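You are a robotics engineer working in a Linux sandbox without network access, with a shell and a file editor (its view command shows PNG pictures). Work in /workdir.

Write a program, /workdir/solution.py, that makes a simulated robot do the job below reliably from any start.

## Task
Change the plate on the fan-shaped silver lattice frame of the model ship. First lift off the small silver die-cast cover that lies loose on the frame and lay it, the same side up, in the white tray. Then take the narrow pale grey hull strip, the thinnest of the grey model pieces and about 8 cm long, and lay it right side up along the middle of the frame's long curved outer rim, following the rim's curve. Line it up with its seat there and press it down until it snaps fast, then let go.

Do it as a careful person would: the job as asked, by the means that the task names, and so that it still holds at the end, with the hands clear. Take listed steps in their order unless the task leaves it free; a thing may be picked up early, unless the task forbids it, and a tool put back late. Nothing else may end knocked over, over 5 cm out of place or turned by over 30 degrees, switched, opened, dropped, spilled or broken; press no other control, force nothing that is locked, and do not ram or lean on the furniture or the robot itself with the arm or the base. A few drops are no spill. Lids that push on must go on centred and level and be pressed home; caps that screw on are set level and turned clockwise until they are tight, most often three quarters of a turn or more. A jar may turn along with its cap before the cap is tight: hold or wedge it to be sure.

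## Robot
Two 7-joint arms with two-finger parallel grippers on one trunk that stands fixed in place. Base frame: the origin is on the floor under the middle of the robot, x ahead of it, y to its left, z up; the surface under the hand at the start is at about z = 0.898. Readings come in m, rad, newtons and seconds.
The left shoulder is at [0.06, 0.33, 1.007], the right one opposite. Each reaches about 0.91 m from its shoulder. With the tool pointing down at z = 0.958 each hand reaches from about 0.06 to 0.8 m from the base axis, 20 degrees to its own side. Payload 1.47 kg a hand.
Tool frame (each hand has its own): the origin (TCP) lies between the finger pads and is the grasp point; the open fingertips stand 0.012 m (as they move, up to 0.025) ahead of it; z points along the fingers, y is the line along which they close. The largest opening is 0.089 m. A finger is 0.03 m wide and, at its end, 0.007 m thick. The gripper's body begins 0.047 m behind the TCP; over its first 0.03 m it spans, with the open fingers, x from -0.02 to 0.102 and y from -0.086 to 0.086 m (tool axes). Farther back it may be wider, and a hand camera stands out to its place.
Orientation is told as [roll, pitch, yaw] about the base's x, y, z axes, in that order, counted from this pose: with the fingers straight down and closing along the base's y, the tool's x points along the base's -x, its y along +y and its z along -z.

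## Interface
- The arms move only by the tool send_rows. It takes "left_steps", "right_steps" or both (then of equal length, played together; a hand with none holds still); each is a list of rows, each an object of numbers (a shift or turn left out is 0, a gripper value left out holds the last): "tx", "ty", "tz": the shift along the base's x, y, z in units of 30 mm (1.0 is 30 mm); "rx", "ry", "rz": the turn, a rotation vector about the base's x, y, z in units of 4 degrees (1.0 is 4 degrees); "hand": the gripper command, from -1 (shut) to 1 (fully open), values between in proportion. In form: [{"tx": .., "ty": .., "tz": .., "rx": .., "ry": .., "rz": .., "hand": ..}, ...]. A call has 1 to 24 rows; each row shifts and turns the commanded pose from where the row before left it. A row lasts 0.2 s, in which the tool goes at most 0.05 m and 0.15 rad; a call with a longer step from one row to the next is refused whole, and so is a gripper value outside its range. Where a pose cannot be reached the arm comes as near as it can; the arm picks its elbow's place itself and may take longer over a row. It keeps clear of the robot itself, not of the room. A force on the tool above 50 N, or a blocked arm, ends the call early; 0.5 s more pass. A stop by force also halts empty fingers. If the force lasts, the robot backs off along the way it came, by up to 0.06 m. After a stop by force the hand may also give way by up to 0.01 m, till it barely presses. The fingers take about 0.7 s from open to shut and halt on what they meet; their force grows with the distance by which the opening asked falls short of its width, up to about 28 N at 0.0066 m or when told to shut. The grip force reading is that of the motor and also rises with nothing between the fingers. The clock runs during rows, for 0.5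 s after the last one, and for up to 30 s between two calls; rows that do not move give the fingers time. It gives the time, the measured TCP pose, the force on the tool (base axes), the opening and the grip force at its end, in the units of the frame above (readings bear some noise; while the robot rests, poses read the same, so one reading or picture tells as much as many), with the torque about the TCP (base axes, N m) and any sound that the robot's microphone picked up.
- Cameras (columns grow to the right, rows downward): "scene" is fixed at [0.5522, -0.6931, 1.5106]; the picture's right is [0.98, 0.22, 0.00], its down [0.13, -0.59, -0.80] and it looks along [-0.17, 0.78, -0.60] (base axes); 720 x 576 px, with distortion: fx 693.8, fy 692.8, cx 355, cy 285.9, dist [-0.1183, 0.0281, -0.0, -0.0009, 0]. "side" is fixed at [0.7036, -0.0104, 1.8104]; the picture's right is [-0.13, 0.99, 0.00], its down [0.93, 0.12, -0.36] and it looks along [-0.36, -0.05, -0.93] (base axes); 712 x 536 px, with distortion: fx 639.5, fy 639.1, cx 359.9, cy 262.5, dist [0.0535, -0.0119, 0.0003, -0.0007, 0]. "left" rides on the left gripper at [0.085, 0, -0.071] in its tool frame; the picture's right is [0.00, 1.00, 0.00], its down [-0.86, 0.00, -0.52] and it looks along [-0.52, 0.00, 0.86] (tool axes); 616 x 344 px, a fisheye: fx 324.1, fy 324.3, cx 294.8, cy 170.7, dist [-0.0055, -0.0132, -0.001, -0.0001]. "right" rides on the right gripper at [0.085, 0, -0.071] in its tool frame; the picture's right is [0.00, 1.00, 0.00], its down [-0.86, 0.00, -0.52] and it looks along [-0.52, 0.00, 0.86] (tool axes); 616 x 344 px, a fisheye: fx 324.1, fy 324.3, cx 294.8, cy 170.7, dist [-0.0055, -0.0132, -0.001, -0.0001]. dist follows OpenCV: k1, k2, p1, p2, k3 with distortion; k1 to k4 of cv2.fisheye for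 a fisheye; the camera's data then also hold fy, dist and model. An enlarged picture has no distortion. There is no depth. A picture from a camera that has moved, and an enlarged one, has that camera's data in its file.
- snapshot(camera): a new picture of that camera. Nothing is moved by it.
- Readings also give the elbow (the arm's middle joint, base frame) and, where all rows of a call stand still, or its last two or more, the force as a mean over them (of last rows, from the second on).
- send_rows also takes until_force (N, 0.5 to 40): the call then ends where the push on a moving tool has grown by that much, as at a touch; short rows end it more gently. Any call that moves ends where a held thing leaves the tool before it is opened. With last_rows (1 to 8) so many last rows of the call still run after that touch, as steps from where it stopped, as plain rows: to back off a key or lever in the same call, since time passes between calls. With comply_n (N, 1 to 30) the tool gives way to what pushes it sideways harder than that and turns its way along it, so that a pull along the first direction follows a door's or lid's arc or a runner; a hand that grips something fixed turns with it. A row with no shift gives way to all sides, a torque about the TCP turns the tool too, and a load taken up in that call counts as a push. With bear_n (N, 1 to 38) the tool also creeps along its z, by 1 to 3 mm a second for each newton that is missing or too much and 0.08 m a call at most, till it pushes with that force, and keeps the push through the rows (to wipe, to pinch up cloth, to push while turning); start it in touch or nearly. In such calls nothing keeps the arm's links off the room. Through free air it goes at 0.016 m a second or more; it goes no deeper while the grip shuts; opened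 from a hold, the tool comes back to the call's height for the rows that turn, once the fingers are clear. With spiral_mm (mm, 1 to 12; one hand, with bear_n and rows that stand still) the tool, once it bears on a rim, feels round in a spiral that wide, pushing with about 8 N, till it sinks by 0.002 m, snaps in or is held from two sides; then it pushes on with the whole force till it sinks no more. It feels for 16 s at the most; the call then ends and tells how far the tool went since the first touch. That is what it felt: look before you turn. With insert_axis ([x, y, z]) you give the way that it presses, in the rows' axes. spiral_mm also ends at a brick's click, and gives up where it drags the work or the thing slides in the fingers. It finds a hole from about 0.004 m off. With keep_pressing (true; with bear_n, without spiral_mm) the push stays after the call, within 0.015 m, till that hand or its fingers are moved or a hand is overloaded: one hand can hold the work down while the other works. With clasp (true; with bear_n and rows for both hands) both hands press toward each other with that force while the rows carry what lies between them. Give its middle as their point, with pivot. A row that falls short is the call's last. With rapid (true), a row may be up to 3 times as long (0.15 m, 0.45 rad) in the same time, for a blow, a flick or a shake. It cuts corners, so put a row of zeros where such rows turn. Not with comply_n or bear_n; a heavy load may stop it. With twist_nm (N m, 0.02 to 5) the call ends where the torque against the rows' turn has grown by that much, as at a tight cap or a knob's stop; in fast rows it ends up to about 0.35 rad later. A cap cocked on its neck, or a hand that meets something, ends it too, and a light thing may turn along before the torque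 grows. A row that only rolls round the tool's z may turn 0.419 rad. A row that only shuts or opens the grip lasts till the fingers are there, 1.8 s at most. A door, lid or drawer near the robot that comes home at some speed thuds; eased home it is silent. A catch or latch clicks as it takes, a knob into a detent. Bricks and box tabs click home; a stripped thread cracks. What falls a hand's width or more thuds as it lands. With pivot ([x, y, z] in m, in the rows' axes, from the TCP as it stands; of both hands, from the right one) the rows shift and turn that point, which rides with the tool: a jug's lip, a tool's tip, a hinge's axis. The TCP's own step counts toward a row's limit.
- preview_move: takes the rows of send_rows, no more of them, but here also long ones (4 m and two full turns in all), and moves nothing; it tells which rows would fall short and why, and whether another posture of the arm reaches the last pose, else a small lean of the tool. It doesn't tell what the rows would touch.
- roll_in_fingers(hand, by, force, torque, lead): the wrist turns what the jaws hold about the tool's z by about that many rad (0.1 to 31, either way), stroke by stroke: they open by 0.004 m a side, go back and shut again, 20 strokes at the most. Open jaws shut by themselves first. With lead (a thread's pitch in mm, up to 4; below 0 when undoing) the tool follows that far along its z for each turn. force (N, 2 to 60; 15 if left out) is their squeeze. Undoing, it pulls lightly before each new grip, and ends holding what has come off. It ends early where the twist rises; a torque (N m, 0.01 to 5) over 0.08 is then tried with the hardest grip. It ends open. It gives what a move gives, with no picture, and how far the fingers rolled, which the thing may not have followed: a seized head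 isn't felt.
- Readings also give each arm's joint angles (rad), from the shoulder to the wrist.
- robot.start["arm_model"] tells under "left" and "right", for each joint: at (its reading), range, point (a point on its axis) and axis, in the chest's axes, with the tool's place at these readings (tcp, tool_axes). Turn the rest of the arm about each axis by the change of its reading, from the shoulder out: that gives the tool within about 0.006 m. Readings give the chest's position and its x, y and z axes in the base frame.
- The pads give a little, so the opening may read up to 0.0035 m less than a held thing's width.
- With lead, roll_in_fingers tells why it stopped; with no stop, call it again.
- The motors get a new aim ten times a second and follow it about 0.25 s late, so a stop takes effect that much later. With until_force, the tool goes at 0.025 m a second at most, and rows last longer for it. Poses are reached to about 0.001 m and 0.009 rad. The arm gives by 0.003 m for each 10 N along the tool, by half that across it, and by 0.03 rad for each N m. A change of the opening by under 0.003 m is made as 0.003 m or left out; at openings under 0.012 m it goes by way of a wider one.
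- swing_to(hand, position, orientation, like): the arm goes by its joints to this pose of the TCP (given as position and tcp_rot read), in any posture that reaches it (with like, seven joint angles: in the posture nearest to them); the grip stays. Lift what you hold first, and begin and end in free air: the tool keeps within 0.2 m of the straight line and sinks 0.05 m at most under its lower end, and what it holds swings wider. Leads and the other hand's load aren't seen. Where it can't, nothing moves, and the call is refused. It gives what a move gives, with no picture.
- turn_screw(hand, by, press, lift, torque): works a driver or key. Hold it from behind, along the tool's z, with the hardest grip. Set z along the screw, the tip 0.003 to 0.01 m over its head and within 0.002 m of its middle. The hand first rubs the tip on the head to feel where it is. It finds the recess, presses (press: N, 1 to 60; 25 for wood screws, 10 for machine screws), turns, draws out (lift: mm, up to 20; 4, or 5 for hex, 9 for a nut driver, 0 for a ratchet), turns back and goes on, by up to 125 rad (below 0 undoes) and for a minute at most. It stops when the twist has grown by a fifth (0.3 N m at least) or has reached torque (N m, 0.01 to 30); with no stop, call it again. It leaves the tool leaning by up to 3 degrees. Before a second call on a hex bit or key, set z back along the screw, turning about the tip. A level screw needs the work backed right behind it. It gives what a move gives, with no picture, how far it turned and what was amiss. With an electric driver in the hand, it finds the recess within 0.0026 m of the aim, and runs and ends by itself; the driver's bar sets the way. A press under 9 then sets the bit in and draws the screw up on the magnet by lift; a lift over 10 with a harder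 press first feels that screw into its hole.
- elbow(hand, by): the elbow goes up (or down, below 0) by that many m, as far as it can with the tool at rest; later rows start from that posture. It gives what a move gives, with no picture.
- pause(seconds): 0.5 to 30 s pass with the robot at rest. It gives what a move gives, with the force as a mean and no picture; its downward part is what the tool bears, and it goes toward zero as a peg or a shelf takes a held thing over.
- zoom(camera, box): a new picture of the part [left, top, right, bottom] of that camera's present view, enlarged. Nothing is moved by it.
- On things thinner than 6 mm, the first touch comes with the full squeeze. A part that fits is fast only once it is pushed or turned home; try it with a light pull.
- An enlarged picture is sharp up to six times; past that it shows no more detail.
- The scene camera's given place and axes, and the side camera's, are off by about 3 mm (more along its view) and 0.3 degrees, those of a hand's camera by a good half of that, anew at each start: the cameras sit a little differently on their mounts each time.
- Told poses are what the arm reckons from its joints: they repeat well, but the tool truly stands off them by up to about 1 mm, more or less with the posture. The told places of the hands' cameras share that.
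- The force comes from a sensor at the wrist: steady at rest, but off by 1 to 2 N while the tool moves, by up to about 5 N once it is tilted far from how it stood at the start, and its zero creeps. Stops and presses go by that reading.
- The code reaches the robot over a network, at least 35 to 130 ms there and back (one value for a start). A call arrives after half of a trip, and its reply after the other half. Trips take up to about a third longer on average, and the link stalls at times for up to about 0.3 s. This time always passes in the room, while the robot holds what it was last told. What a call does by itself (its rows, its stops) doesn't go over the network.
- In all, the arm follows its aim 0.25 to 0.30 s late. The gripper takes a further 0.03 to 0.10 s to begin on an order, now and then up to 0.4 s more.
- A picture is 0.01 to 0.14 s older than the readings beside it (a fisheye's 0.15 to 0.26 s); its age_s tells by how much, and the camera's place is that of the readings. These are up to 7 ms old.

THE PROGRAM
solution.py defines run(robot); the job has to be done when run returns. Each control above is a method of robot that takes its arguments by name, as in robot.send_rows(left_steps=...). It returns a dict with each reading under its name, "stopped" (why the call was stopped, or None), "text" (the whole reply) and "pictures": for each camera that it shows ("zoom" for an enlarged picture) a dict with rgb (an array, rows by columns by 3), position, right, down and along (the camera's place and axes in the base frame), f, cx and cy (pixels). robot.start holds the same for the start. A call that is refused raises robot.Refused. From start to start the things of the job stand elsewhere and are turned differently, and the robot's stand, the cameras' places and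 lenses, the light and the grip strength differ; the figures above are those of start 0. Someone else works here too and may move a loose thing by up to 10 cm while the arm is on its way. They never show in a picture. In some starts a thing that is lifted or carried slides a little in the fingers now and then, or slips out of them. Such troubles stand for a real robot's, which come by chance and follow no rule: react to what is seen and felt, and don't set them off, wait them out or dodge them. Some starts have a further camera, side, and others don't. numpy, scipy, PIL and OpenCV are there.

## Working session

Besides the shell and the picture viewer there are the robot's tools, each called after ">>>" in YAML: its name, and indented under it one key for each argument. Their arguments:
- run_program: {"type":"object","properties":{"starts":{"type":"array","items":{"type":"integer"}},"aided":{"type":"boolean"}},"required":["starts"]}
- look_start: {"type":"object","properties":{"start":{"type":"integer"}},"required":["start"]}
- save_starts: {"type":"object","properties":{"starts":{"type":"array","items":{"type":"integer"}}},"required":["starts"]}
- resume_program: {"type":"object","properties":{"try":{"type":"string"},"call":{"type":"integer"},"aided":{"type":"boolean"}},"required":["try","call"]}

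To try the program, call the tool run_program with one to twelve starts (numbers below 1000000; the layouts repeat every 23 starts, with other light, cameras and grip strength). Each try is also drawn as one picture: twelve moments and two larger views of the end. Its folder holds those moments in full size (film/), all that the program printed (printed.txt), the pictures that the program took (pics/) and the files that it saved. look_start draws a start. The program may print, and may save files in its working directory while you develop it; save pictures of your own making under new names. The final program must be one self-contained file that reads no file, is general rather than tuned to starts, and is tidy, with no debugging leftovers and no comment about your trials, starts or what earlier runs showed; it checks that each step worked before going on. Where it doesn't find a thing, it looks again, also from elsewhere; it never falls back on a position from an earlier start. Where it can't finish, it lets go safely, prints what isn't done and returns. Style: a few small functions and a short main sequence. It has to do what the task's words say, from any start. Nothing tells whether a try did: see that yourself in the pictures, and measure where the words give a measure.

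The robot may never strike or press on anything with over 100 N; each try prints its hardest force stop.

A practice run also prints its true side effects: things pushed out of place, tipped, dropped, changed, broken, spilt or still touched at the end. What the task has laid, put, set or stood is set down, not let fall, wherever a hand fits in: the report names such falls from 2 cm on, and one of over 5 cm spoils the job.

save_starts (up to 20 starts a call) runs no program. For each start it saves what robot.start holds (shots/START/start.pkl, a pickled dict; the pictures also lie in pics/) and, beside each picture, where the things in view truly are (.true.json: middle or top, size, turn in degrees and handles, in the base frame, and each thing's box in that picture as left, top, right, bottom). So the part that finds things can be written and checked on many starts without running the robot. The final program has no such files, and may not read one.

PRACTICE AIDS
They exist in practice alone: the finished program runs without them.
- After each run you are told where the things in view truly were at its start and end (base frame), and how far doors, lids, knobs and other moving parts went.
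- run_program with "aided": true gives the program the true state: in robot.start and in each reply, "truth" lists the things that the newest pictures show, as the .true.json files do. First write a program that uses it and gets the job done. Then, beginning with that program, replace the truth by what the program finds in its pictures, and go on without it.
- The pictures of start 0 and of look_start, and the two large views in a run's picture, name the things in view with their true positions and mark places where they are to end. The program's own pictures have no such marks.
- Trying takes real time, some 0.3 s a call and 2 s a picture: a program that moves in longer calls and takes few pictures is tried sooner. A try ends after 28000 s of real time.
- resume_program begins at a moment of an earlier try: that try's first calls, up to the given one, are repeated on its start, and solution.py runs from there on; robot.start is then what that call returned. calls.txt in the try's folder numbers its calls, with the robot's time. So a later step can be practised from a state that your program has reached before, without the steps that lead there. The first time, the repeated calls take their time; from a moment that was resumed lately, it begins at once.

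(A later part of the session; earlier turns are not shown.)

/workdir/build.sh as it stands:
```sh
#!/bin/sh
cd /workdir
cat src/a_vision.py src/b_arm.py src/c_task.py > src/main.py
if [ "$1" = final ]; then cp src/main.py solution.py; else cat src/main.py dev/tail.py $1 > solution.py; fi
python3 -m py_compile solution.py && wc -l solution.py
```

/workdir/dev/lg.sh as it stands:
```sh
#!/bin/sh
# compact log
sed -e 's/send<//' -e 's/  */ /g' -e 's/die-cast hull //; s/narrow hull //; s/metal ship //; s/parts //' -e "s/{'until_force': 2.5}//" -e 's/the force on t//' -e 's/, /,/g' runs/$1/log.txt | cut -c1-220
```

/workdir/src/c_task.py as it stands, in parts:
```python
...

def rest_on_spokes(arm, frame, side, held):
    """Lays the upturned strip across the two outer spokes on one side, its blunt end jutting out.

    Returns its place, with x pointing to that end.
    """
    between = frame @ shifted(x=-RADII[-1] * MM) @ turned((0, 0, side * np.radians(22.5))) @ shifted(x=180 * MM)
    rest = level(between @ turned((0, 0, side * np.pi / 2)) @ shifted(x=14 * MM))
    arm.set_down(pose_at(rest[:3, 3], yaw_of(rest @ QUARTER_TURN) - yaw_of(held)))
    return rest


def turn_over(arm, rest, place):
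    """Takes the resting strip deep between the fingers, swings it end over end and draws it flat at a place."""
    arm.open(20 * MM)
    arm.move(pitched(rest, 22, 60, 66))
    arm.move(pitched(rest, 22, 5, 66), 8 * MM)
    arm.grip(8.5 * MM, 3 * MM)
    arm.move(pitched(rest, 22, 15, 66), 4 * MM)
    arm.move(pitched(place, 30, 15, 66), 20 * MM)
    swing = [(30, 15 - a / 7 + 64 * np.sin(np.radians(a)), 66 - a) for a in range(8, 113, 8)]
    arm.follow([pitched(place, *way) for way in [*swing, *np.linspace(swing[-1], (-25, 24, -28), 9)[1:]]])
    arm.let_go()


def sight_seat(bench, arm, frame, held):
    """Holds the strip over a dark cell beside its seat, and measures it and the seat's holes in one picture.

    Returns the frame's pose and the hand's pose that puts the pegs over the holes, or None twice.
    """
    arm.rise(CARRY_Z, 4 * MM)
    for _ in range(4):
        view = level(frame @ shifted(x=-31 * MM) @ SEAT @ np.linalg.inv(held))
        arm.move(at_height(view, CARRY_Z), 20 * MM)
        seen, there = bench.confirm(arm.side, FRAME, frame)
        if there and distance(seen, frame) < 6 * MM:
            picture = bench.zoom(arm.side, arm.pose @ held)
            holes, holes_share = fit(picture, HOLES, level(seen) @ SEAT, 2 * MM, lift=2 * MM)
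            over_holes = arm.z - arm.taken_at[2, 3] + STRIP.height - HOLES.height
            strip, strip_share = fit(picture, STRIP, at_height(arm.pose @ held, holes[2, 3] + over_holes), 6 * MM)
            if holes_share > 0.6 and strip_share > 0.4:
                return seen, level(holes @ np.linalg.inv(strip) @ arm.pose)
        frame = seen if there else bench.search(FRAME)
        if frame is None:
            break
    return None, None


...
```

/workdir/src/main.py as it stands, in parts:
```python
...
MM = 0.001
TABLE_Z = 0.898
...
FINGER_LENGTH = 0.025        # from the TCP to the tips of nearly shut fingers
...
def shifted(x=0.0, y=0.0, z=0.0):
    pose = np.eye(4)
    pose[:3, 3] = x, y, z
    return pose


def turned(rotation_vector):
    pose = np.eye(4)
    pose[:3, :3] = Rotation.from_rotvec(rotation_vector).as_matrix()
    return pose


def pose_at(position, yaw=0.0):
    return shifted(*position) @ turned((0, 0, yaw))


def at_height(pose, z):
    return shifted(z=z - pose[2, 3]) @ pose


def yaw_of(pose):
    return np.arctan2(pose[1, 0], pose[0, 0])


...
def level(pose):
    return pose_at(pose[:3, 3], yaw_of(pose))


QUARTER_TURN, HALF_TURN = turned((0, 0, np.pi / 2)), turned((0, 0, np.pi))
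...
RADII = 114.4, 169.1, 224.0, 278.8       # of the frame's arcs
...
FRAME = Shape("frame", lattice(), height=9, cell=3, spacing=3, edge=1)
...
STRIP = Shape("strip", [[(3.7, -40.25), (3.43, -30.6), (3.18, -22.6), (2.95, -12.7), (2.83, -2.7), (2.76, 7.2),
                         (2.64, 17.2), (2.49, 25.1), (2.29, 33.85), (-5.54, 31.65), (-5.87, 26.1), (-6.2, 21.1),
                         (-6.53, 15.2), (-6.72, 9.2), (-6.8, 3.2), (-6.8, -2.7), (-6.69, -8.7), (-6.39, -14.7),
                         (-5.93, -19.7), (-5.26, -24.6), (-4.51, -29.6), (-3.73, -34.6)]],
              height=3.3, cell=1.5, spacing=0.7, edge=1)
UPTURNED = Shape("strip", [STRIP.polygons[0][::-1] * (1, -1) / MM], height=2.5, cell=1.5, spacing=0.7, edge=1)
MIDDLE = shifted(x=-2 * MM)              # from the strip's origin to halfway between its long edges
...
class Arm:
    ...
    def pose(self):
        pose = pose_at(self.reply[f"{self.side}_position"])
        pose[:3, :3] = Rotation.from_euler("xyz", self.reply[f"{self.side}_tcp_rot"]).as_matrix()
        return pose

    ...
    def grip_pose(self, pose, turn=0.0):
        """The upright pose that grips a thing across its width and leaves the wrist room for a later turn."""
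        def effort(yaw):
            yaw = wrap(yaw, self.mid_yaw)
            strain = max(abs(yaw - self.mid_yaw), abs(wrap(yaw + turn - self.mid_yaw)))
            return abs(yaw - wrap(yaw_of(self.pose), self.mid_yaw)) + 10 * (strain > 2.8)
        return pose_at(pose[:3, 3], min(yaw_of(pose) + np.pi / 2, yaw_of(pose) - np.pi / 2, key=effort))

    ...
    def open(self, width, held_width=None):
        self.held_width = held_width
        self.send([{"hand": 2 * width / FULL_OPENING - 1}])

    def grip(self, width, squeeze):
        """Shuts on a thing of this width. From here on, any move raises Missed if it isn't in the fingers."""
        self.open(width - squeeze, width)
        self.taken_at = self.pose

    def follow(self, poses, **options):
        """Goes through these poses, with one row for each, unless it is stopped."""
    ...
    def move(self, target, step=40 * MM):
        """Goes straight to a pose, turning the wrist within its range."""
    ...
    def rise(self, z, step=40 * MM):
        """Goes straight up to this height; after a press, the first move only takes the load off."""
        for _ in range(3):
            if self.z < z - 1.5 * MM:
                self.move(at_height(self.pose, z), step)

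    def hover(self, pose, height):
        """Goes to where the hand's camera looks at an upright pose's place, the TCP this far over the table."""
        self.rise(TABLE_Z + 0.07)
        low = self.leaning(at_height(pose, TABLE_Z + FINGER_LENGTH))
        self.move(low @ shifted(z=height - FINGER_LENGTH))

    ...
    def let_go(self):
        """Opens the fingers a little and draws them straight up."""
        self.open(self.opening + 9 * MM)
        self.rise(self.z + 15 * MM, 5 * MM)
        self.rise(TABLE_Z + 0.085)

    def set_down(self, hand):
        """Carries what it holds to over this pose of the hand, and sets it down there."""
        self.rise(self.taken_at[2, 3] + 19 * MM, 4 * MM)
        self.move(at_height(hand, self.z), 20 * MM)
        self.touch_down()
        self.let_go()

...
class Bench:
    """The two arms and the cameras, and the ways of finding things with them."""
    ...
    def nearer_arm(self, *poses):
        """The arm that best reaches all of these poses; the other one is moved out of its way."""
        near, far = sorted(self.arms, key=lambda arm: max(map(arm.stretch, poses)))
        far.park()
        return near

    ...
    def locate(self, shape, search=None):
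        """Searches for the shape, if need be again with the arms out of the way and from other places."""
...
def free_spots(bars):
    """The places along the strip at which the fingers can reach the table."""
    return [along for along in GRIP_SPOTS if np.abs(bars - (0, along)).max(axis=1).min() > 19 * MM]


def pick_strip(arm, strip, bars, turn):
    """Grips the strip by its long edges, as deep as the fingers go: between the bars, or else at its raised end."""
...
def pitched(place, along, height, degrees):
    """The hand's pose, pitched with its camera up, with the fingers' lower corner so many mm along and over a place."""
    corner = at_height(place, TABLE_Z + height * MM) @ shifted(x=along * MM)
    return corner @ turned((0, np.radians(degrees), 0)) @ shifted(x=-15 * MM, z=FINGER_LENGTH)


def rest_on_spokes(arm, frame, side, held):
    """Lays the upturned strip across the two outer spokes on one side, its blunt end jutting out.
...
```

>>> run_program:
  starts: [0,2]
  aided: true

```text
start 0: the program crashed; ended at 586 s after 351 calls; force stops 0; side effects: spine strip tipped; picture: runs/055_start0/film.png
truly, at the start (base frame, m): die-cast hull cover middle [0.451, -0.101, 0.912], turned -90.0 degrees; parts tray top [0.62, -0.05, 0.903], turned -90.0 degrees; metal ship frame middle [0.42, -0.1, 0.903], turned -90.0 degrees; narrow hull strip middle [0.349, 0.148, 0.899], turned -90.0 degrees; port frame screw middle [0.339, -0.056, 0.913], turned to -0.0 degrees (shut 0.0, open 3240.0); starboard frame screw middle [0.339, -0.144, 0.913], turned to -0.0 degrees (shut 0.0, open 3240.0); tweezers middle [0.596, 0.08, 0.905], turned -21.0 degrees; tweezers leg middle [0.591, 0.088, 0.905], turned to -0.0 degrees (shut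 0.0, open 5.0); phone middle [0.595, 0.243, 0.906], turned -96.0 degrees; remote number 9 key middle [0.651, 0.16, 0.917], slid to -0.0 (shut 0.0, open 0.001); remote number 8 key middle [0.654, 0.17, 0.917], slid to -0.0 (shut 0.0, open 0.001); strip of black tape middle [0.549, -0.211, 0.9], turned -90.0 degrees; remote number 6 key middle [0.661, 0.157, 0.917], slid to -0.0 (shut 0.0, open 0.001); remote number 7 key middle [0.657, 0.181, 0.917], slid to -0.0 (shut 0.0, open 0.001); measuring cup middle [0.664, 0.11, 0.916], turned -90.0 degrees; remote number 5 key middle [0.664, 0.167, 0.917], slid to -0.0 (shut 0.0, open 0.001)
truly, at the end (base frame, m): die-cast hull cover middle [0.451, -0.101, 0.912], turned -90.0 degrees; parts tray top [0.62, -0.05, 0.903], turned -90.0 degrees; metal ship frame middle [0.42, -0.1, 0.903], turned -90.0 degrees; strip of black tape middle [0.549, -0.211, 0.9], turned -90.0 degrees; pipette middle [0.543, 0.458, 0.905], turned 8.0 degrees; work light key middle [0.573, 0.493, 0.936], slid to -0.0 (shut 0.0, open 0.001); bridge deck middle [0.348, 0.663, 0.907], turned -90.0 degrees; white charging plug middle [0.527, 0.519, 0.9], turned 180.0 degrees; mixing cup middle [0.581, 0.44, 0.92], turned -50.0 degrees; cable clip middle [0.557, 0.355, 0.906], turned -62.0 degrees; narrow hull strip middle [0.348, 0.136, 0.903], turned 90.0 degrees; pocket work light middle [0.593, 0.488, 0.915], turned -90.0 degrees; lamp remote key middle [0.613, 0.393, 0.922], slid to -0.0 (shut 0.0, open 0.001); nipper handle middle [0.611, -0.227, 0.904], turned to -0.0 degrees (shut 0.0, open 16.0); lamp remote middle [0.614, 0.389, 0.91], turned -99.0 degrees; mixing cup middle [0.63, 0.447, 0.92], turned -90.0 degrees
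truly, parts that move: port frame screw turns from 0 (shut) to 3240 (open) degrees: -0 at the start, -0 to -0 on the way, 0 at the end; starboard frame screw turns from 0 (shut) to 3240 (open) degrees: -0 at the start, -0 to -0 on the way, 0 at the end; tweezers leg turns from 0 (shut) to 5 (open) degrees: -0 at the start, -0 to -0 on the way, -0 at the end; remote number 9 key slides from 0 (shut) to 1 (open) mm: -0 at the start, -0 to -0 on the way, -0 at the end; remote number 8 key slides from 0 (shut) to 1 (open) mm: -0 at the start, -0 to -0 on the way, -0 at the end; remote number 6 key slides from 0 (shut) to 1 (open) mm: -0 at the start, -0 to -0 on the way, -0 at the end; remote number 7 key slides from 0 (shut) to 1 (open) mm: -0 at the start, -0 to -0 on the way, -0 at the end; remote number 5 key slides from 0 (shut) to 1 (open) mm: -0 at the start, -0 to -0 on the way, -0 at the end
slips 1
Traceback (most recent call last):
  File "solution.py", line 813, in run
    with contextlib.redirect_stdout(buf): _run(_Spy(robot))
                                          ~~~~^^^^^^^^^^^^^
  File "solution.py", line 840, in _run
    strip = bench.locate(STRIP, lambda: search_strip(bench, frame))
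  File "solution.py", line 471, in locate
    raise Unfinished(f"the {shape.name} is nowhere to be seen")
<run_path>.Unfinished: the strip is nowhere to be seen

start 2: the program ran to its end; ended at 814 s after 542 calls; force stops 0; side effects: spine strip tipped; picture: runs/055_start2/film.png
truly, at the start (base frame, m): die-cast hull cover middle [0.421, -0.193, 0.912], turned -90.0 degrees; parts tray top [0.67, -0.05, 0.903], turned -90.0 degrees; metal ship frame middle [0.39, -0.192, 0.903], turned -90.0 degrees; narrow hull strip middle [0.399, 0.148, 0.899], turned -90.0 degrees; starboard frame screw middle [0.309, -0.236, 0.913], turned to -0.0 degrees (shut 0.0, open 3240.0); port frame screw middle [0.309, -0.148, 0.913], turned to -0.0 degrees (shut 0.0, open 3240.0); tweezers middle [0.646, 0.08, 0.905], turned -21.0 degrees; tweezers leg middle [0.641, 0.088, 0.905], turned to -0.0 degrees (shut 0.0, open 5.0); phone middle [0.645, 0.243, 0.906], turned -96.0 degrees; parts tray middle [0.67, -0.05, 0.91], turned -90.0 degrees; remote number 9 key middle [0.701, 0.16, 0.917], slid to -0.0 (shut 0.0, open 0.001); measuring cup middle [0.714, 0.11, 0.916], turned -90.0 degrees; remote number 8 key middle [0.704, 0.17, 0.917], slid to -0.0 (shut 0.0, open 0.001); remote number 6 key middle [0.711, 0.157, 0.917], slid to -0.0 (shut 0.0, open 0.001); remote number 7 key middle [0.707, 0.181, 0.917], slid to -0.0 (shut 0.0, open 0.001); remote number 5 key middle [0.714, 0.167, 0.917], slid to -0.0 (shut 0.0, open 0.001)
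truly, at the end (base frame, m): die-cast hull cover middle [0.421, -0.193, 0.912], turned -90.0 degrees; parts tray top [0.67, -0.05, 0.903], turned -90.0 degrees; metal ship frame middle [0.39, -0.193, 0.903], turned -90.0 degrees; narrow hull strip middle [0.396, 0.148, 0.903], turned 89.0 degrees; tweezers middle [0.646, 0.08, 0.905], turned -21.0 degrees; tweezers leg middle [0.641, 0.088, 0.905], turned to -0.0 degrees (shut 0.0, open 5.0); phone middle [0.645, 0.243, 0.906], turned -96.0 degrees; cable clip middle [0.607, 0.355, 0.906], turned -62.0 degrees; remote number 9 key middle [0.701, 0.16, 0.917], slid to -0.0 (shut 0.0, open 0.001); remote number 8 key middle [0.704, 0.17, 0.917], slid to -0.0 (shut 0.0, open 0.001); remote number 7 key middle [0.707, 0.181, 0.917], slid to -0.0 (shut 0.0, open 0.001); remote number 6 key middle [0.711, 0.157, 0.917], slid to -0.0 (shut 0.0, open 0.001); remote number 5 key middle [0.714, 0.167, 0.917], slid to -0.0 (shut 0.0, open 0.001); measuring cup middle [0.714, 0.11, 0.916], turned -90.0 degrees; remote number 4 key middle [0.717, 0.177, 0.917], slid to -0.0 (shut 0.0, open 0.001); remote number 3 key middle [0.721, 0.154, 0.917], slid to -0.0 (shut 0.0, open 0.001)
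truly, parts that move: starboard frame screw turns from 0 (shut) to 3240 (open) degrees: -0 at the start, -0 to -0 on the way, 0 at the end; port frame screw turns from 0 (shut) to 3240 (open) degrees: -0 at the start, -0 to -0 on the way, 0 at the end; tweezers leg turns from 0 (shut) to 5 (open) degrees: -0 at the start, -0 to -0 on the way, -0 at the end; remote number 9 key slides from 0 (shut) to 1 (open) mm: -0 at the start, -0 to -0 on the way, -0 at the end; remote number 8 key slides from 0 (shut) to 1 (open) mm: -0 at the start, -0 to -0 on the way, -0 at the end; remote number 6 key slides from 0 (shut) to 1 (open) mm: -0 at the start, -0 to -0 on the way, -0 at the end; remote number 7 key slides from 0 (shut) to 1 (open) mm: -0 at the start, -0 to -0 on the way, -0 at the end; remote number 5 key slides from 0 (shut) to 1 (open) mm: -0 at the start, -0 to -0 on the way, -0 at the end
slips 5
```

```bash
cd /workdir && grep -h "##" runs/055_start0/log.txt runs/055_start2/log.txt | sed 's/, /,/g' | cut -c1-170
```

```text
## 0 ok (-35,1.5,0) 0 -> (([0.35,0.136,0.901],89.0,177),8.5) -> ([0.349,0.136,0.899],87.0,178)
## 1 MISSED turn @-0 (-35,1.5,0) 178 -> None -> ([0.357,0.131,0.899],84.0,0)
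## 2 ok (-35,1.5,0) 0 -> (([0.349,0.129,0.9],89.0,177),7.9) -> ([0.349,0.13,0.899],88.0,178)
## 3 ok (-33,6.5,-10) 178 -> (([0.349,0.14,0.903],89.0,14),7.9) -> ([0.349,0.139,0.899],90.0,0)
## 4 ok (-35,1.5,0) 0 -> (([0.349,0.133,0.9],89.0,178),8.5) -> ([0.349,0.133,0.899],89.0,178)
## 5 MISSED rest @-0 None 178 -> None -> ([0.394,-0.025,0.908],-69.0,177)
## 6 home None 177 -> None -> ([0.348,0.13,0.899],-90.0,178)
## 7 MISSED turn @0 (-35,1.5,0) 178 -> None -> ([0.348,0.136,0.903],90.0,90)
## 0 ok (-35,1.5,0) 0 -> (([0.398,0.145,0.901],89.0,177),8.6) -> ([0.397,0.145,0.899],89.0,178)
## 1 MISSED turn @-0 (-35,1.5,0) 178 -> None -> ([0.407,0.147,0.899],82.0,178)
## 2 MISSED turn @-28 (-33,6.5,-10) 178 -> None -> ([0.404,0.147,0.899],88.0,178)
## 3 MISSED turn @-28 (-35,1.5,0) 178 -> None -> ([0.405,0.151,0.899],89.0,178)
## 4 ok (-31,15.5,-28) 178 -> (([0.397,0.147,0.907],89.0,16),8.2) -> ([0.409,0.145,0.899],84.0,178)
## 5 MISSED turn @-1 (-35,1.5,0) 178 -> None -> ([0.404,0.144,0.899],65.0,0)
## 6 MISSED turn @-0 (-35,1.5,0) 0 -> None -> ([0.395,0.14,0.899],60.0,0)
## 7 ok (-35,1.5,0) 0 -> (([0.398,0.146,0.901],89.0,177),8.6) -> ([0.398,0.145,0.899],89.0,178)
## 8 MISSED turn @-21 (-33,6.5,-10) 178 -> None -> ([0.396,0.148,0.903],89.0,90)
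## 9 MISSED pick @0 None 90 -> None -> ([0.396,0.148,0.903],89.0,90)
## 10 MISSED pick @-0 None 90 -> None -> ([0.396,0.148,0.903],89.0,90)
## 11 MISSED pick @-0 None 90 -> None -> ([0.396,0.148,0.903],89.0,90)
## 12 MISSED pick @-1 None 90 -> None -> ([0.396,0.148,0.903],89.0,90)
## 13 MISSED pick @-0 None 90 -> None -> ([0.396,0.148,0.903],89.0,90)
```

```bash
cd /workdir && cat > dev/x_cycle.py <<'EOF'

def truth(bench=None):
    c,yaw,tilt=_SEEN['narrow hull strip']
    if tilt<45: return pose_at(c,np.radians(yaw+90))@shifted(1.55*MM,3.2*MM),STRIP
    if tilt>135: return pose_at(c,np.radians(yaw-90))@shifted(1.55*MM,-3.2*MM),UPTURNED
    return pose_at(c,np.radians(yaw-90))@shifted(2*MM),None
def turn_over(arm, rest, place, ending):
    arm.open(20 * MM)
    arm.move(pitched(rest, 22, 60, 66))
    arm.move(pitched(rest, 22, 5, 66), 8 * MM)
    arm.grip(8.5 * MM, 3 * MM)
    arm.move(pitched(rest, 22, 15, 66), 4 * MM)
    arm.move(pitched(place, 30, 15, 66), 20 * MM)
    swing = [(30, 15 - a / 7 + 64 * np.sin(np.radians(a)), 66 - a) for a in range(8, 113, 8)]
    arm.follow([pitched(place, *way) for way in [*swing, *np.linspace(swing[-1], (-25, 24, -28), 9)[1:]]])
    if ending: arm.follow([pitched(place, *way) for way in np.linspace((-25, 24, -28), ending, 6)[1:]])
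    arm.note=(_SEEN['narrow hull strip'],round(arm.opening*1000,1))
    arm.let_go()
ENDS=[(-33,6.5,-10),(-35,1.5,0)]
def _run(robot):
    bench=Bench(robot); home=None; n=0
    frame = bench.locate(FRAME)
    for k in range(12):
        strip,shape = truth()
        home = strip if home is None else home
        arm = bench.nearer_arm(home); before=_SEEN['narrow hull strip']; stage='pick'; arm.note=None; ending=None
        try:
            arm.open(24*MM); arm.hover(arm.grip_pose(strip),0.058)
            if shape is None:
                arm.move(at_height(arm.pose,TABLE_Z+FINGER_LENGTH+5.5*MM),10*MM); arm.move(arm.pose@shifted(y=20*MM),3*MM); arm.rise(TABLE_Z+0.085)
                print('##',k,'topple',before,_SEEN['narrow hull strip']); continue
            bars=(FRAME.points @ frame[:3, :3].T + frame[:3, 3] - (strip @ MIDDLE)[:3, 3]) @ strip[:3, :2]
            pick_strip(arm, strip, bars, 0); held=np.linalg.inv(arm.pose)@strip
            if len(free_spots(bars))<17:
                arm.set_down(arm.grip_pose(home)); stage='home'
            else:
                side = np.sign((home - frame)[:3, 3] @ frame[:3, 1]); stage='rest'
                rest = rest_on_spokes(arm, frame, side, held@HALF_TURN)
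                if shape is UPTURNED: ending=ENDS[n%len(ENDS)]; n+=1
                else: ending=ENDS[0]
                stage='turn'
                turn_over(arm, rest, pose_at(home[:3, 3], yaw_of(frame) + side * np.pi / 2), ending); stage='ok'
        except Missed:
            stage='MISSED '+stage+' @%.0f'%np.degrees(arm.reply[arm.side+'_tcp_rot'][1])
            arm.let_go(); arm.hover(arm.grip_pose(home), 0.12)
        print('##',k,stage,ending,before[2],'->',arm.note,'->',_SEEN['narrow hull strip'])
EOF
./build.sh dev/x_cycle.py
```

```text
864 solution.py
```

>>> run_program:
  starts: [0]
  aided: true

```text
start 0: the program ran to its end; ended at 547 s after 292 calls; force stops 0; side effects: spine strip tipped; picture: runs/056_start0/film.png
truly, at the start (base frame, m): die-cast hull cover middle [0.451, -0.101, 0.912], turned -90.0 degrees; parts tray top [0.62, -0.05, 0.903], turned -90.0 degrees; metal ship frame middle [0.42, -0.1, 0.903], turned -90.0 degrees; narrow hull strip middle [0.349, 0.148, 0.899], turned -90.0 degrees; port frame screw middle [0.339, -0.056, 0.913], turned to -0.0 degrees (shut 0.0, open 3240.0); starboard frame screw middle [0.339, -0.144, 0.913], turned to -0.0 degrees (shut 0.0, open 3240.0); tweezers middle [0.596, 0.08, 0.905], turned -21.0 degrees; tweezers leg middle [0.591, 0.088, 0.905], turned to -0.0 degrees (shut 0.0, open 5.0); phone middle [0.595, 0.243, 0.906], turned -96.0 degrees; remote number 9 key middle [0.651, 0.16, 0.917], slid to -0.0 (shut 0.0, open 0.001); remote number 8 key middle [0.654, 0.17, 0.917], slid to -0.0 (shut 0.0, open 0.001); strip of black tape middle [0.549, -0.211, 0.9], turned -90.0 degrees; remote number 6 key middle [0.661, 0.157, 0.917], slid to -0.0 (shut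 0.0, open 0.001); remote number 7 key middle [0.657, 0.181, 0.917], slid to -0.0 (shut 0.0, open 0.001); measuring cup middle [0.664, 0.11, 0.916], turned -90.0 degrees; remote number 5 key middle [0.664, 0.167, 0.917], slid to -0.0 (shut 0.0, open 0.001)
truly, at the end (base frame, m): die-cast hull cover middle [0.452, -0.101, 0.912], turned -90.0 degrees; parts tray top [0.62, -0.05, 0.903], turned -90.0 degrees; metal ship frame middle [0.42, -0.101, 0.903], turned -90.0 degrees; narrow hull strip middle [0.369, 0.059, 0.899], turned 12.0 degrees; port frame screw middle [0.34, -0.057, 0.913], turned to 0.0 degrees (shut 0.0, open 3240.0); tweezers middle [0.596, 0.08, 0.905], turned -21.0 degrees; tweezers leg middle [0.591, 0.088, 0.905], turned to -0.0 degrees (shut 0.0, open 5.0); phone middle [0.595, 0.243, 0.906], turned -96.0 degrees; cable clip middle [0.557, 0.355, 0.906], turned -62.0 degrees; starboard frame screw middle [0.34, -0.145, 0.913], turned to 0.0 degrees (shut 0.0, open 3240.0); remote number 9 key middle [0.651, 0.16, 0.917], slid to -0.0 (shut 0.0, open 0.001); remote number 8 key middle [0.654, 0.17, 0.917], slid to -0.0 (shut 0.0, open 0.001); remote number 7 key middle [0.657, 0.181, 0.917], slid to -0.0 (shut 0.0, open 0.001); remote number 6 key middle [0.661, 0.157, 0.917], slid to -0.0 (shut 0.0, open 0.001); model holder stand middle [0.56, -0.492, 0.93], turned -90.0 degrees; remote number 5 key middle [0.664, 0.167, 0.917], slid to -0.0 (shut 0.0, open 0.001)
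truly, parts that move: port frame screw turns from 0 (shut) to 3240 (open) degrees: -0 at the start, -0 to -0 on the way, 0 at the end; starboard frame screw turns from 0 (shut) to 3240 (open) degrees: -0 at the start, -0 to -0 on the way, 0 at the end; tweezers leg turns from 0 (shut) to 5 (open) degrees: -0 at the start, -0 to -0 on the way, -0 at the end; remote number 9 key slides from 0 (shut) to 1 (open) mm: -0 at the start, -0 to -0 on the way, -0 at the end; remote number 8 key slides from 0 (shut) to 1 (open) mm: -0 at the start, -0 to -0 on the way, -0 at the end; remote number 6 key slides from 0 (shut) to 1 (open) mm: -0 at the start, -0 to -0 on the way, -0 at the end; remote number 7 key slides from 0 (shut) to 1 (open) mm: -0 at the start, -0 to -0 on the way, -0 at the end; remote number 5 key slides from 0 (shut) to 1 (open) mm: -0 at the start, -0 to -0 on the way, -0 at the end
slips 3
```

```bash
cd /workdir && grep -h "##" runs/056_start0/log.txt | sed 's/, /,/g' | cut -c1-170
```

```text
## 0 ok (-33,6.5,-10) 0 -> (([0.352,0.137,0.903],88.0,173),8.5) -> ([0.352,0.136,0.899],87.0,178)
## 1 ok (-33,6.5,-10) 178 -> (([0.349,0.126,0.902],-91.0,17),7.6) -> ([0.349,0.126,0.899],-92.0,0)
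## 2 ok (-33,6.5,-10) 0 -> (([0.351,0.137,0.903],88.0,174),8.5) -> ([0.351,0.136,0.899],87.0,178)
## 3 MISSED turn @-0 (-35,1.5,0) 178 -> None -> ([0.35,0.125,0.899],-87.0,178)
## 4 ok (-33,6.5,-10) 178 -> (([0.35,0.13,0.903],-91.0,19),7.6) -> ([0.348,0.13,0.899],-93.0,0)
## 5 ok (-33,6.5,-10) 0 -> (([0.352,0.137,0.903],88.0,174),8.5) -> ([0.352,0.137,0.899],87.0,178)
## 6 MISSED turn @0 (-35,1.5,0) 178 -> None -> ([0.343,0.127,0.899],-79.0,178)
## 7 MISSED turn @-10 (-33,6.5,-10) 178 -> None -> ([0.35,0.125,0.902],-89.0,90)
## 8 topple ([0.35,0.125,0.902],-89.0,90) ([0.343,0.124,0.899],-86.0,178)
## 9 MISSED turn @-1 (-35,1.5,0) 178 -> None -> ([0.347,0.131,0.899],-77.0,178)
## 10 MISSED turn @-10 (-33,6.5,-10) 178 -> None -> ([0.341,0.129,0.899],-90.0,178)
## 11 MISSED turn @66 (-35,1.5,0) 178 -> None -> ([0.369,0.059,0.899],12.0,178)
```

```bash
cd /workdir && sed -i 's/^ENDS=.*/ENDS=[None,(-31,15.5,-28)]/; s/else: ending=ENDS\[0\]/else: ending=(-33,6.5,-10)/' dev/x_cycle.py && ./build.sh dev/x_cycle.py; sh dev/lg.sh 055_start0 | sed -n '/## 7/,$p' | grep -E "find|zoom|snap" | grep -v "find frame" | head -24 | cut -c1-110; echo; sh dev/lg.sh 055_start2 | sed -n '/## 8/,/## 9/p' | grep -E "find|zoom|snap" | grep -v "find frame" | cut -c1-110; ls runs/055_start0/pics | tail -5;  ls runs/055_start2/pics | tail -8; ls runs/055_start2/pics | wc -l
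```

```text
864 solution.py
285 snapshot {'camera': 'scene'}
286 snapshot {'camera': 'side'}
 findb strip (440.0 -95.8 901.3 | -0.00 0.00 179.54) 0.50 0.40
 findb strip (843.6 262.7 901.5 | -0.02 -0.01 179.33) 0.58 0.39
 find strip (212.2 392.3 901.4 | 0.00 0.00 -0.88) 0.42 0.39
 findb strip (595.5 -334.9 901.1 | -0.00 0.01 -77.43) 0.47 0.41
287 zoom {'camera': 'right','box': [540,287,580,307]}
 findZ strip (808.0 266.6 900.9 | -2.04 7.52 -4.62) 0.34 0.20
 findZ UPT (808.8 273.1 900.4 | 2.90 6.82 5.54) 0.33 0.23
 findZ strip (808.0 266.6 900.9 | -2.04 7.52 -4.62) 0.34 0.20
 findZ UPT (808.8 273.1 900.4 | 2.90 6.82 5.54) 0.33 0.23
288 zoom {'camera': 'scene','box': [321,356,421,406]}
 findZ strip (422.8 -145.5 901.2 | 1.78 13.52 75.98) 0.47 0.22
 findZ UPT (402.3 -92.8 900.4 | 2.60 11.21 93.58) 0.50 0.49
 findZb strip (438.1 -96.0 901.3 | -0.07 0.34 178.88) 0.39 0.30
 findZb UPT (438.0 -92.8 900.5 | 1.07 0.26 -179.04) 0.33 0.30
289 zoom {'camera': 'side','box': [99,375,180,416]}
 findZ strip (601.4 -282.0 901.7 | 0.46 4.97 91.71) 0.24 0.11
 findZ UPT (571.2 -391.3 901.2 | 0.22 11.12 91.19) 0.45 0.24
 findZ strip (601.4 -282.0 901.7 | 0.46 4.97 91.71) 0.24 0.11
 findZ UPT (571.2 -391.3 901.2 | 0.22 11.12 91.19) 0.45 0.24
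290 zoom {'camera': 'left','box': [358,293,458,344]}
 findZ strip (211.2 393.8 901.2 | -0.30 -0.08 -0.60) 0.37 0.35
 findZ UPT (210.8 392.5 900.6 | 3.04 -0.59 -1.18) 0.36 0.35

317 snapshot {'camera': 'scene'}
318 snapshot {'camera': 'side'}
 findb strip (643.1 -340.7 901.3 | -0.00 0.00 -80.44) 0.66 0.38
 findb strip (895.0 299.4 901.5 | 0.01 -0.01 -1.80) 0.61 0.57
 find strip (46.3 285.8 901.7 | -0.00 0.00 -121.78) 0.67 0.39
 findb strip (404.3 -183.5 901.3 | 0.00 0.00 178.90) 0.54 0.47
319 zoom {'camera': 'left','box': [527,217,616,262]}
 findZ strip (21.7 305.9 900.0 | 9.87 -1.24 55.93) 0.46 0.45
 findZ UPT (4.1 317.3 898.5 | 11.15 -6.96 53.90) 0.61 0.04
 findZ strip (21.7 305.9 900.0 | 9.87 -1.24 55.93) 0.46 0.45
 findZ UPT (4.1 317.3 898.5 | 11.15 -6.96 53.90) 0.61 0.04
320 zoom {'camera': 'scene','box': [31,365,116,408]}
 findZ strip (635.2 -295.3 901.7 | -11.89 14.61 94.58) 0.33 0.13
 findZ UPT (632.9 -295.5 901.5 | 4.85 14.88 88.60) 0.37 0.12
 findZ strip (635.2 -295.3 901.7 | -11.89 14.61 94.58) 0.33 0.13
 findZ UPT (632.9 -295.5 901.5 | 4.85 14.88 88.60) 0.37 0.12
321 zoom {'camera': 'right','box': [539,296,577,316]}
 findZ strip (855.6 325.3 902.2 | 6.01 18.52 171.58) 0.32 0.24
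 findZ UPT (855.2 273.8 900.1 | -1.13 -9.55 179.57) 0.23 0.13
 findZ strip (855.6 325.3 902.2 | 6.01 18.52 171.58) 0.32 0.24
 findZ UPT (855.2 273.8 900.1 | -1.13 -9.55 179.57) 0.23 0.13
322 zoom {'camera': 'right','box': [535,298,574,317]}
 findZ strip (853.6 272.1 901.0 | 4.42 -10.14 167.51) 0.26 0.14
 findZ UPT (898.5 251.7 900.9 | -0.38 8.67 -178.52) 0.45 0.22
 findZ strip (853.6 272.1 901.0 | 4.42 -10.14 167.51) 0.26 0.14
 findZ UPT (898.5 251.7 900.9 | -0.38 8.67 -178.52) 0.45 0.22
323 zoom {'camera': 'right','box': [364,280,431,313]}
 findZ strip (742.2 -219.3 901.4 | -0.63 3.88 113.83) 0.38 0.35
 findZ UPT (746.2 -217.4 900.8 | -1.93 -5.35 115.94) 0.38 0.37
 findZ strip (742.2 -219.3 901.4 | -0.63 3.88 113.83) 0.38 0.35
 findZ UPT (746.2 -217.4 900.8 | -1.93 -5.35 115.94) 0.38 0.37
324 zoom {'camera': 'side','box': [282,350,351,385]}
 findZ strip (406.1 -204.5 901.3 | 0.01 0.10 179.11) 0.37 0.35
 findZ UPT (388.8 -141.8 900.5 | -0.13 -0.35 -73.97) 0.42 0.34
 findZb strip (406.0 -182.9 901.3 | 0.13 0.07 179.20) 0.45 0.36
 findZb UPT (406.0 -169.8 900.5 | 0.02 0.12 -178.93) 0.51 0.45
327 snapshot {'camera': 'scene'}
328 snapshot {'camera': 'right'}
329 snapshot {'camera': 'left'}
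330 snapshot {'camera': 'side'}
 findb strip (643.7 -340.6 901.3 | -0.02 0.01 -80.31) 0.67 0.39
 findb strip (896.0 271.5 901.4 | 0.02 0.00 -0.50) 0.59 0.59
 findb strip (398.1 147.8 900.5 | -0.02 0.03 0.43) 0.89 0.45
 findb strip (404.4 -183.3 901.3 | 0.00 0.00 178.89) 0.54 0.47
331 zoom {'camera': 'left','box': [31,118,115,160]}
 findZ strip (399.4 147.2 900.5 | -7.39 22.88 -5.29) 0.66 0.00
 findZ UPT (399.8 145.0 899.7 | -5.00 22.55 -2.09) 0.59 0.00
 findZ strip (399.4 147.2 900.5 | -7.39 22.88 -5.29) 0.66 0.00
 findZ UPT (399.8 145.0 899.7 | -5.00 22.55 -2.09) 0.59 0.00
334 snapshot {'camera': 'left'}
335 zoom {'camera': 'left','box': [165,121,425,251]}
 findZ strip (394.7 116.5 901.3 | 0.08 0.00 -1.61) 0.18 0.00
 findZ UPT (394.9 122.6 900.6 | 0.60 -0.01 0.50) 0.21 0.00
 findZ strip (394.7 116.5 901.3 | 0.08 0.00 -1.61) 0.18 0.00
 findZ UPT (394.9 122.6 900.6 | 0.60 -0.01 0.50) 0.21 0.00
341 snapshot {'camera': 'left'}
342 snapshot {'camera': 'right'}
388_zoom.png
389_zoom.json
389_zoom.png
390_zoom.json
390_zoom.png
575_left.json
575_left.png
576_zoom.json
576_zoom.png
582_left.json
582_left.png
583_right.json
583_right.png
460
```

>>> run_program:
  starts: [2]
  aided: true

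```text
start 2: the program ran to its end; ended at 546 s after 298 calls; force stops 0; side effects: none; picture: runs/057_start2/film.png
truly, at the start (base frame, m): die-cast hull cover middle [0.421, -0.193, 0.912], turned -90.0 degrees; parts tray top [0.67, -0.05, 0.903], turned -90.0 degrees; metal ship frame middle [0.39, -0.192, 0.903], turned -90.0 degrees; narrow hull strip middle [0.399, 0.148, 0.899], turned -90.0 degrees; starboard frame screw middle [0.309, -0.236, 0.913], turned to -0.0 degrees (shut 0.0, open 3240.0); port frame screw middle [0.309, -0.148, 0.913], turned to -0.0 degrees (shut 0.0, open 3240.0); tweezers middle [0.646, 0.08, 0.905], turned -21.0 degrees; tweezers leg middle [0.641, 0.088, 0.905], turned to -0.0 degrees (shut 0.0, open 5.0); phone middle [0.645, 0.243, 0.906], turned -96.0 degrees; parts tray middle [0.67, -0.05, 0.91], turned -90.0 degrees; remote number 9 key middle [0.701, 0.16, 0.917], slid to -0.0 (shut 0.0, open 0.001); measuring cup middle [0.714, 0.11, 0.916], turned -90.0 degrees; remote number 8 key middle [0.704, 0.17, 0.917], slid to -0.0 (shut 0.0, open 0.001); remote number 6 key middle [0.711, 0.157, 0.917], slid to -0.0 (shut 0.0, open 0.001); remote number 7 key middle [0.707, 0.181, 0.917], slid to -0.0 (shut 0.0, open 0.001); remote number 5 key middle [0.714, 0.167, 0.917], slid to -0.0 (shut 0.0, open 0.001)
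truly, at the end (base frame, m): die-cast hull cover middle [0.421, -0.193, 0.912], turned -90.0 degrees; parts tray top [0.67, -0.05, 0.903], turned -90.0 degrees; metal ship frame middle [0.39, -0.193, 0.903], turned -90.0 degrees; narrow hull strip middle [0.396, 0.126, 0.899], turned -94.0 degrees; tweezers middle [0.646, 0.08, 0.905], turned -21.0 degrees; tweezers leg middle [0.641, 0.088, 0.905], turned to -0.0 degrees (shut 0.0, open 5.0); port frame screw middle [0.31, -0.149, 0.913], turned to 0.0 degrees (shut 0.0, open 3240.0); phone middle [0.645, 0.243, 0.906], turned -96.0 degrees; remote number 9 key middle [0.701, 0.16, 0.917], slid to -0.0 (shut 0.0, open 0.001); parts tray middle [0.67, -0.05, 0.91], turned -90.0 degrees; remote number 8 key middle [0.704, 0.17, 0.917], slid to -0.0 (shut 0.0, open 0.001); measuring cup middle [0.714, 0.11, 0.916], turned -90.0 degrees; remote number 6 key middle [0.711, 0.157, 0.917], slid to -0.0 (shut 0.0, open 0.001); remote number 7 key middle [0.707, 0.181, 0.917], slid to -0.0 (shut 0.0, open 0.001); remote number 5 key middle [0.714, 0.167, 0.917], slid to -0.0 (shut 0.0, open 0.001); wooden stick middle [0.723, 0.127, 0.911], turned 141.0 degrees
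truly, parts that move: starboard frame screw turns from 0 (shut) to 3240 (open) degrees: -0 at the start, -0 to -0 on the way, 0 at the end; port frame screw turns from 0 (shut) to 3240 (open) degrees: -0 at the start, -0 to -0 on the way, 0 at the end; tweezers leg turns from 0 (shut) to 5 (open) degrees: -0 at the start, -0 to -0 on the way, -0 at the end; remote number 9 key slides from 0 (shut) to 1 (open) mm: -0 at the start, -0 to -0 on the way, -0 at the end; remote number 8 key slides from 0 (shut) to 1 (open) mm: -0 at the start, -0 to -0 on the way, -0 at the end; remote number 6 key slides from 0 (shut) to 1 (open) mm: -0 at the start, -0 to -0 on the way, -0 at the end; remote number 7 key slides from 0 (shut) to 1 (open) mm: -0 at the start, -0 to -0 on the way, -0 at the end; remote number 5 key slides from 0 (shut) to 1 (open) mm: -0 at the start, -0 to -0 on the way, -0 at the end
slips 0
```

```bash
cd /workdir && grep -h "##" runs/057_start2/log.txt | sed 's/, /,/g' | cut -c1-170
```

```text
## 0 ok (-33,6.5,-10) 0 -> (([0.401,0.141,0.904],89.0,171),8.6) -> ([0.4,0.14,0.899],87.0,178)
## 1 ok None 178 -> (([0.4,0.134,0.913],-92.0,25),8.2) -> ([0.399,0.131,0.899],-83.0,0)
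## 2 ok (-33,6.5,-10) 0 -> (([0.402,0.139,0.904],88.0,172),8.6) -> ([0.402,0.138,0.899],87.0,178)
## 3 ok (-31,15.5,-28) 178 -> (([0.401,0.129,0.907],-91.0,16),8.2) -> ([0.399,0.128,0.899],-88.0,0)
## 4 ok (-33,6.5,-10) 0 -> (([0.401,0.143,0.904],89.0,173),8.6) -> ([0.402,0.142,0.899],88.0,178)
## 5 ok None 178 -> (([0.4,0.135,0.913],-92.0,24),8.2) -> ([0.397,0.132,0.899],-92.0,0)
## 6 ok (-33,6.5,-10) 0 -> (([0.401,0.142,0.904],89.0,172),8.6) -> ([0.402,0.142,0.899],88.0,178)
## 7 ok (-31,15.5,-28) 178 -> (([0.4,0.133,0.908],-91.0,15),8.2) -> ([0.398,0.132,0.899],-93.0,0)
## 8 ok (-33,6.5,-10) 0 -> (([0.401,0.142,0.904],89.0,173),8.6) -> ([0.401,0.142,0.899],87.0,178)
## 9 ok None 178 -> (([0.4,0.134,0.913],-92.0,25),8.2) -> ([0.397,0.132,0.899],-93.0,0)
## 10 ok (-33,6.5,-10) 0 -> (([0.401,0.141,0.903],89.0,174),8.2) -> ([0.401,0.14,0.899],88.0,178)
## 11 ok (-31,15.5,-28) 178 -> (([0.399,0.127,0.908],-91.0,15),8.6) -> ([0.396,0.126,0.899],-94.0,0)
```

```bash
cd /workdir && python3 - <<'EOF'
p='src/c_task.py'; s=open(p).read()
a=s.index('def rest_on_spokes'); b=s.index('def sight_seat')
s=s[:a]+'''def rest_on_spokes(arm, frame, side, held):
    """Lays the upturned strip across the two outer spokes on one side, its pointed end jutting out.

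    Returns its place, with x pointing to that end.
    """
    between = frame @ shifted(x=-RADII[-1] * MM) @ turned((0, 0, side * np.radians(22.5))) @ shifted(x=180 * MM)
    rest = level(between @ turned((0, 0, side * np.pi / 2)) @ shifted(x=14 * MM))
    arm.set_down(pose_at(rest[:3, 3], yaw_of(rest) - np.pi / 2 - yaw_of(held)))
    return rest


def turn_over(arm, rest, place):
    """Takes the resting strip deep between the fingers, swings it end over end and draws it flat at a place.

    Should it roll onto its edge on the way, the fingertips then brush it over.
    """
    arm.open(20 * MM)
    arm.move(pitched(rest, 22, 60, 66))
    arm.move(pitched(rest, 22, 5, 66), 8 * MM)
    arm.grip(8.5 * MM, 3 * MM)
    arm.move(pitched(rest, 22, 15, 66), 4 * MM)
    arm.move(pitched(place, 30, 15, 66), 20 * MM)
    swing = [(30, 15 - a / 7 + 64 * np.sin(np.radians(a)), 66 - a) for a in range(8, 113, 8)]
    draw = [*np.linspace(swing[-1], (-25, 24, -28), 9)[1:], (-27, 21, -28), (-30, 17, -28)]
    try:
        arm.follow([pitched(place, *way) for way in swing + draw])
        arm.let_go()
    except Missed:
        arm.let_go()
        for aside, height in ((27, 25), (27, 6), (0, 6), (0, 60)):
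            arm.move(pitched(place @ shifted(y=aside * MM), 0, height, 0), 8 * MM)


'''+s[b:]
open(p,'w').write(s)
EOF
./build.sh; sh dev/lg.sh 056_start0 | sed -n '/## 6/,/## 8/p' | cut -c1-130 | tail -22
```

```text
827 solution.py
 TRUE strip ([0.391,-0.014,0.908],116.0,166)
200 372.2 L follow n=3 p=[376.8,18.4,937.3] rot=[0.3,65.9,112.8] F=[0.7,-0.8,-0.1] op=7.9 g=22 
 TRUE strip ([0.39,-0.014,0.919],116.0,166)
201 375.0 L follow n=10 p=[350.8,198.7,937.2] rot=[-0.9,66.4,89.1] F=[0.9,-0.6,-0.1] op=7.9 g=21 
 TRUE strip ([0.351,0.163,0.92],93.0,166)
202 381.3 L follow n=22 p=[350.8,100.4,937.3] rot=[-0.2,-28.3,90.3] F=[0.6,-1.2,1.2] op=7.9 g=21 
 TRUE strip ([0.351,0.131,0.912],-92.0,22)
203 382.9 L follow n=5 p=[350.7,98.9,927.7] rot=[0.2,-9.9,90.2] F=[2.1,-1.5,1.5] op=1.6 g=14 
 TRUE strip ([0.351,0.124,0.905],-90.0,83)
204 383.8 L open n=1 p=[350.2,99.5,925.7] rot=[0.4,-10.0,90.1] F=[0.8,-0.4,0.1] op=10.8 g=0 
 TRUE strip ([0.35,0.125,0.902],-89.0,90)
205 385.3 L follow n=4 p=[350.1,99.1,941.1] rot=[0.3,-10.0,90.1] F=[0.9,-0.8,-0.1] op=10.8 g=0 
206 386.4 L follow n=2 p=[350.6,99.8,983.3] rot=[0.3,-10.0,90.1] F=[1.0,-0.5,-0.1] op=10.8 g=0 
207 387.6 L follow n=2 p=[350.0,150.8,1017.8] rot=[-0.2,0.1,90.2] F=[1.0,-0.5,0.0] op=10.8 g=0 
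## 7 MISSED turn @-10 (-33,6.5,-10) 178 -> None -> ([0.35,0.125,0.902],-89.0,90)
208 388.6 L open n=1 p=[350.0,150.7,1017.6] rot=[-0.2,0.1,90.2] F=[1.0,-0.7,0.0] op=23.9 g=0 
209 389.7 L follow n=2 p=[347.7,124.9,955.6] rot=[0.2,-0.2,90.7] F=[0.8,-0.1,0.0] op=23.9 g=0 
210 391.0 L follow n=3 p=[347.9,124.8,928.9] rot=[0.1,-0.1,90.6] F=[0.9,-0.4,0.3] op=23.9 g=0 
211 393.2 L follow n=7 p=[328.3,125.0,929.1] rot=[0.0,0.0,90.6] F=[0.9,-0.5,0.2] op=23.9 g=0 
 TRUE strip ([0.343,0.124,0.899],-86.0,178)
212 394.2 L follow n=2 p=[327.6,125.1,982.9] rot=[0.0,0.0,90.6] F=[0.9,-0.3,0.1] op=23.9 g=0 
## 8 topple ([0.35,0.125,0.902],-89.0,90) ([0.343,0.124,0.899],-86.0,178)
```

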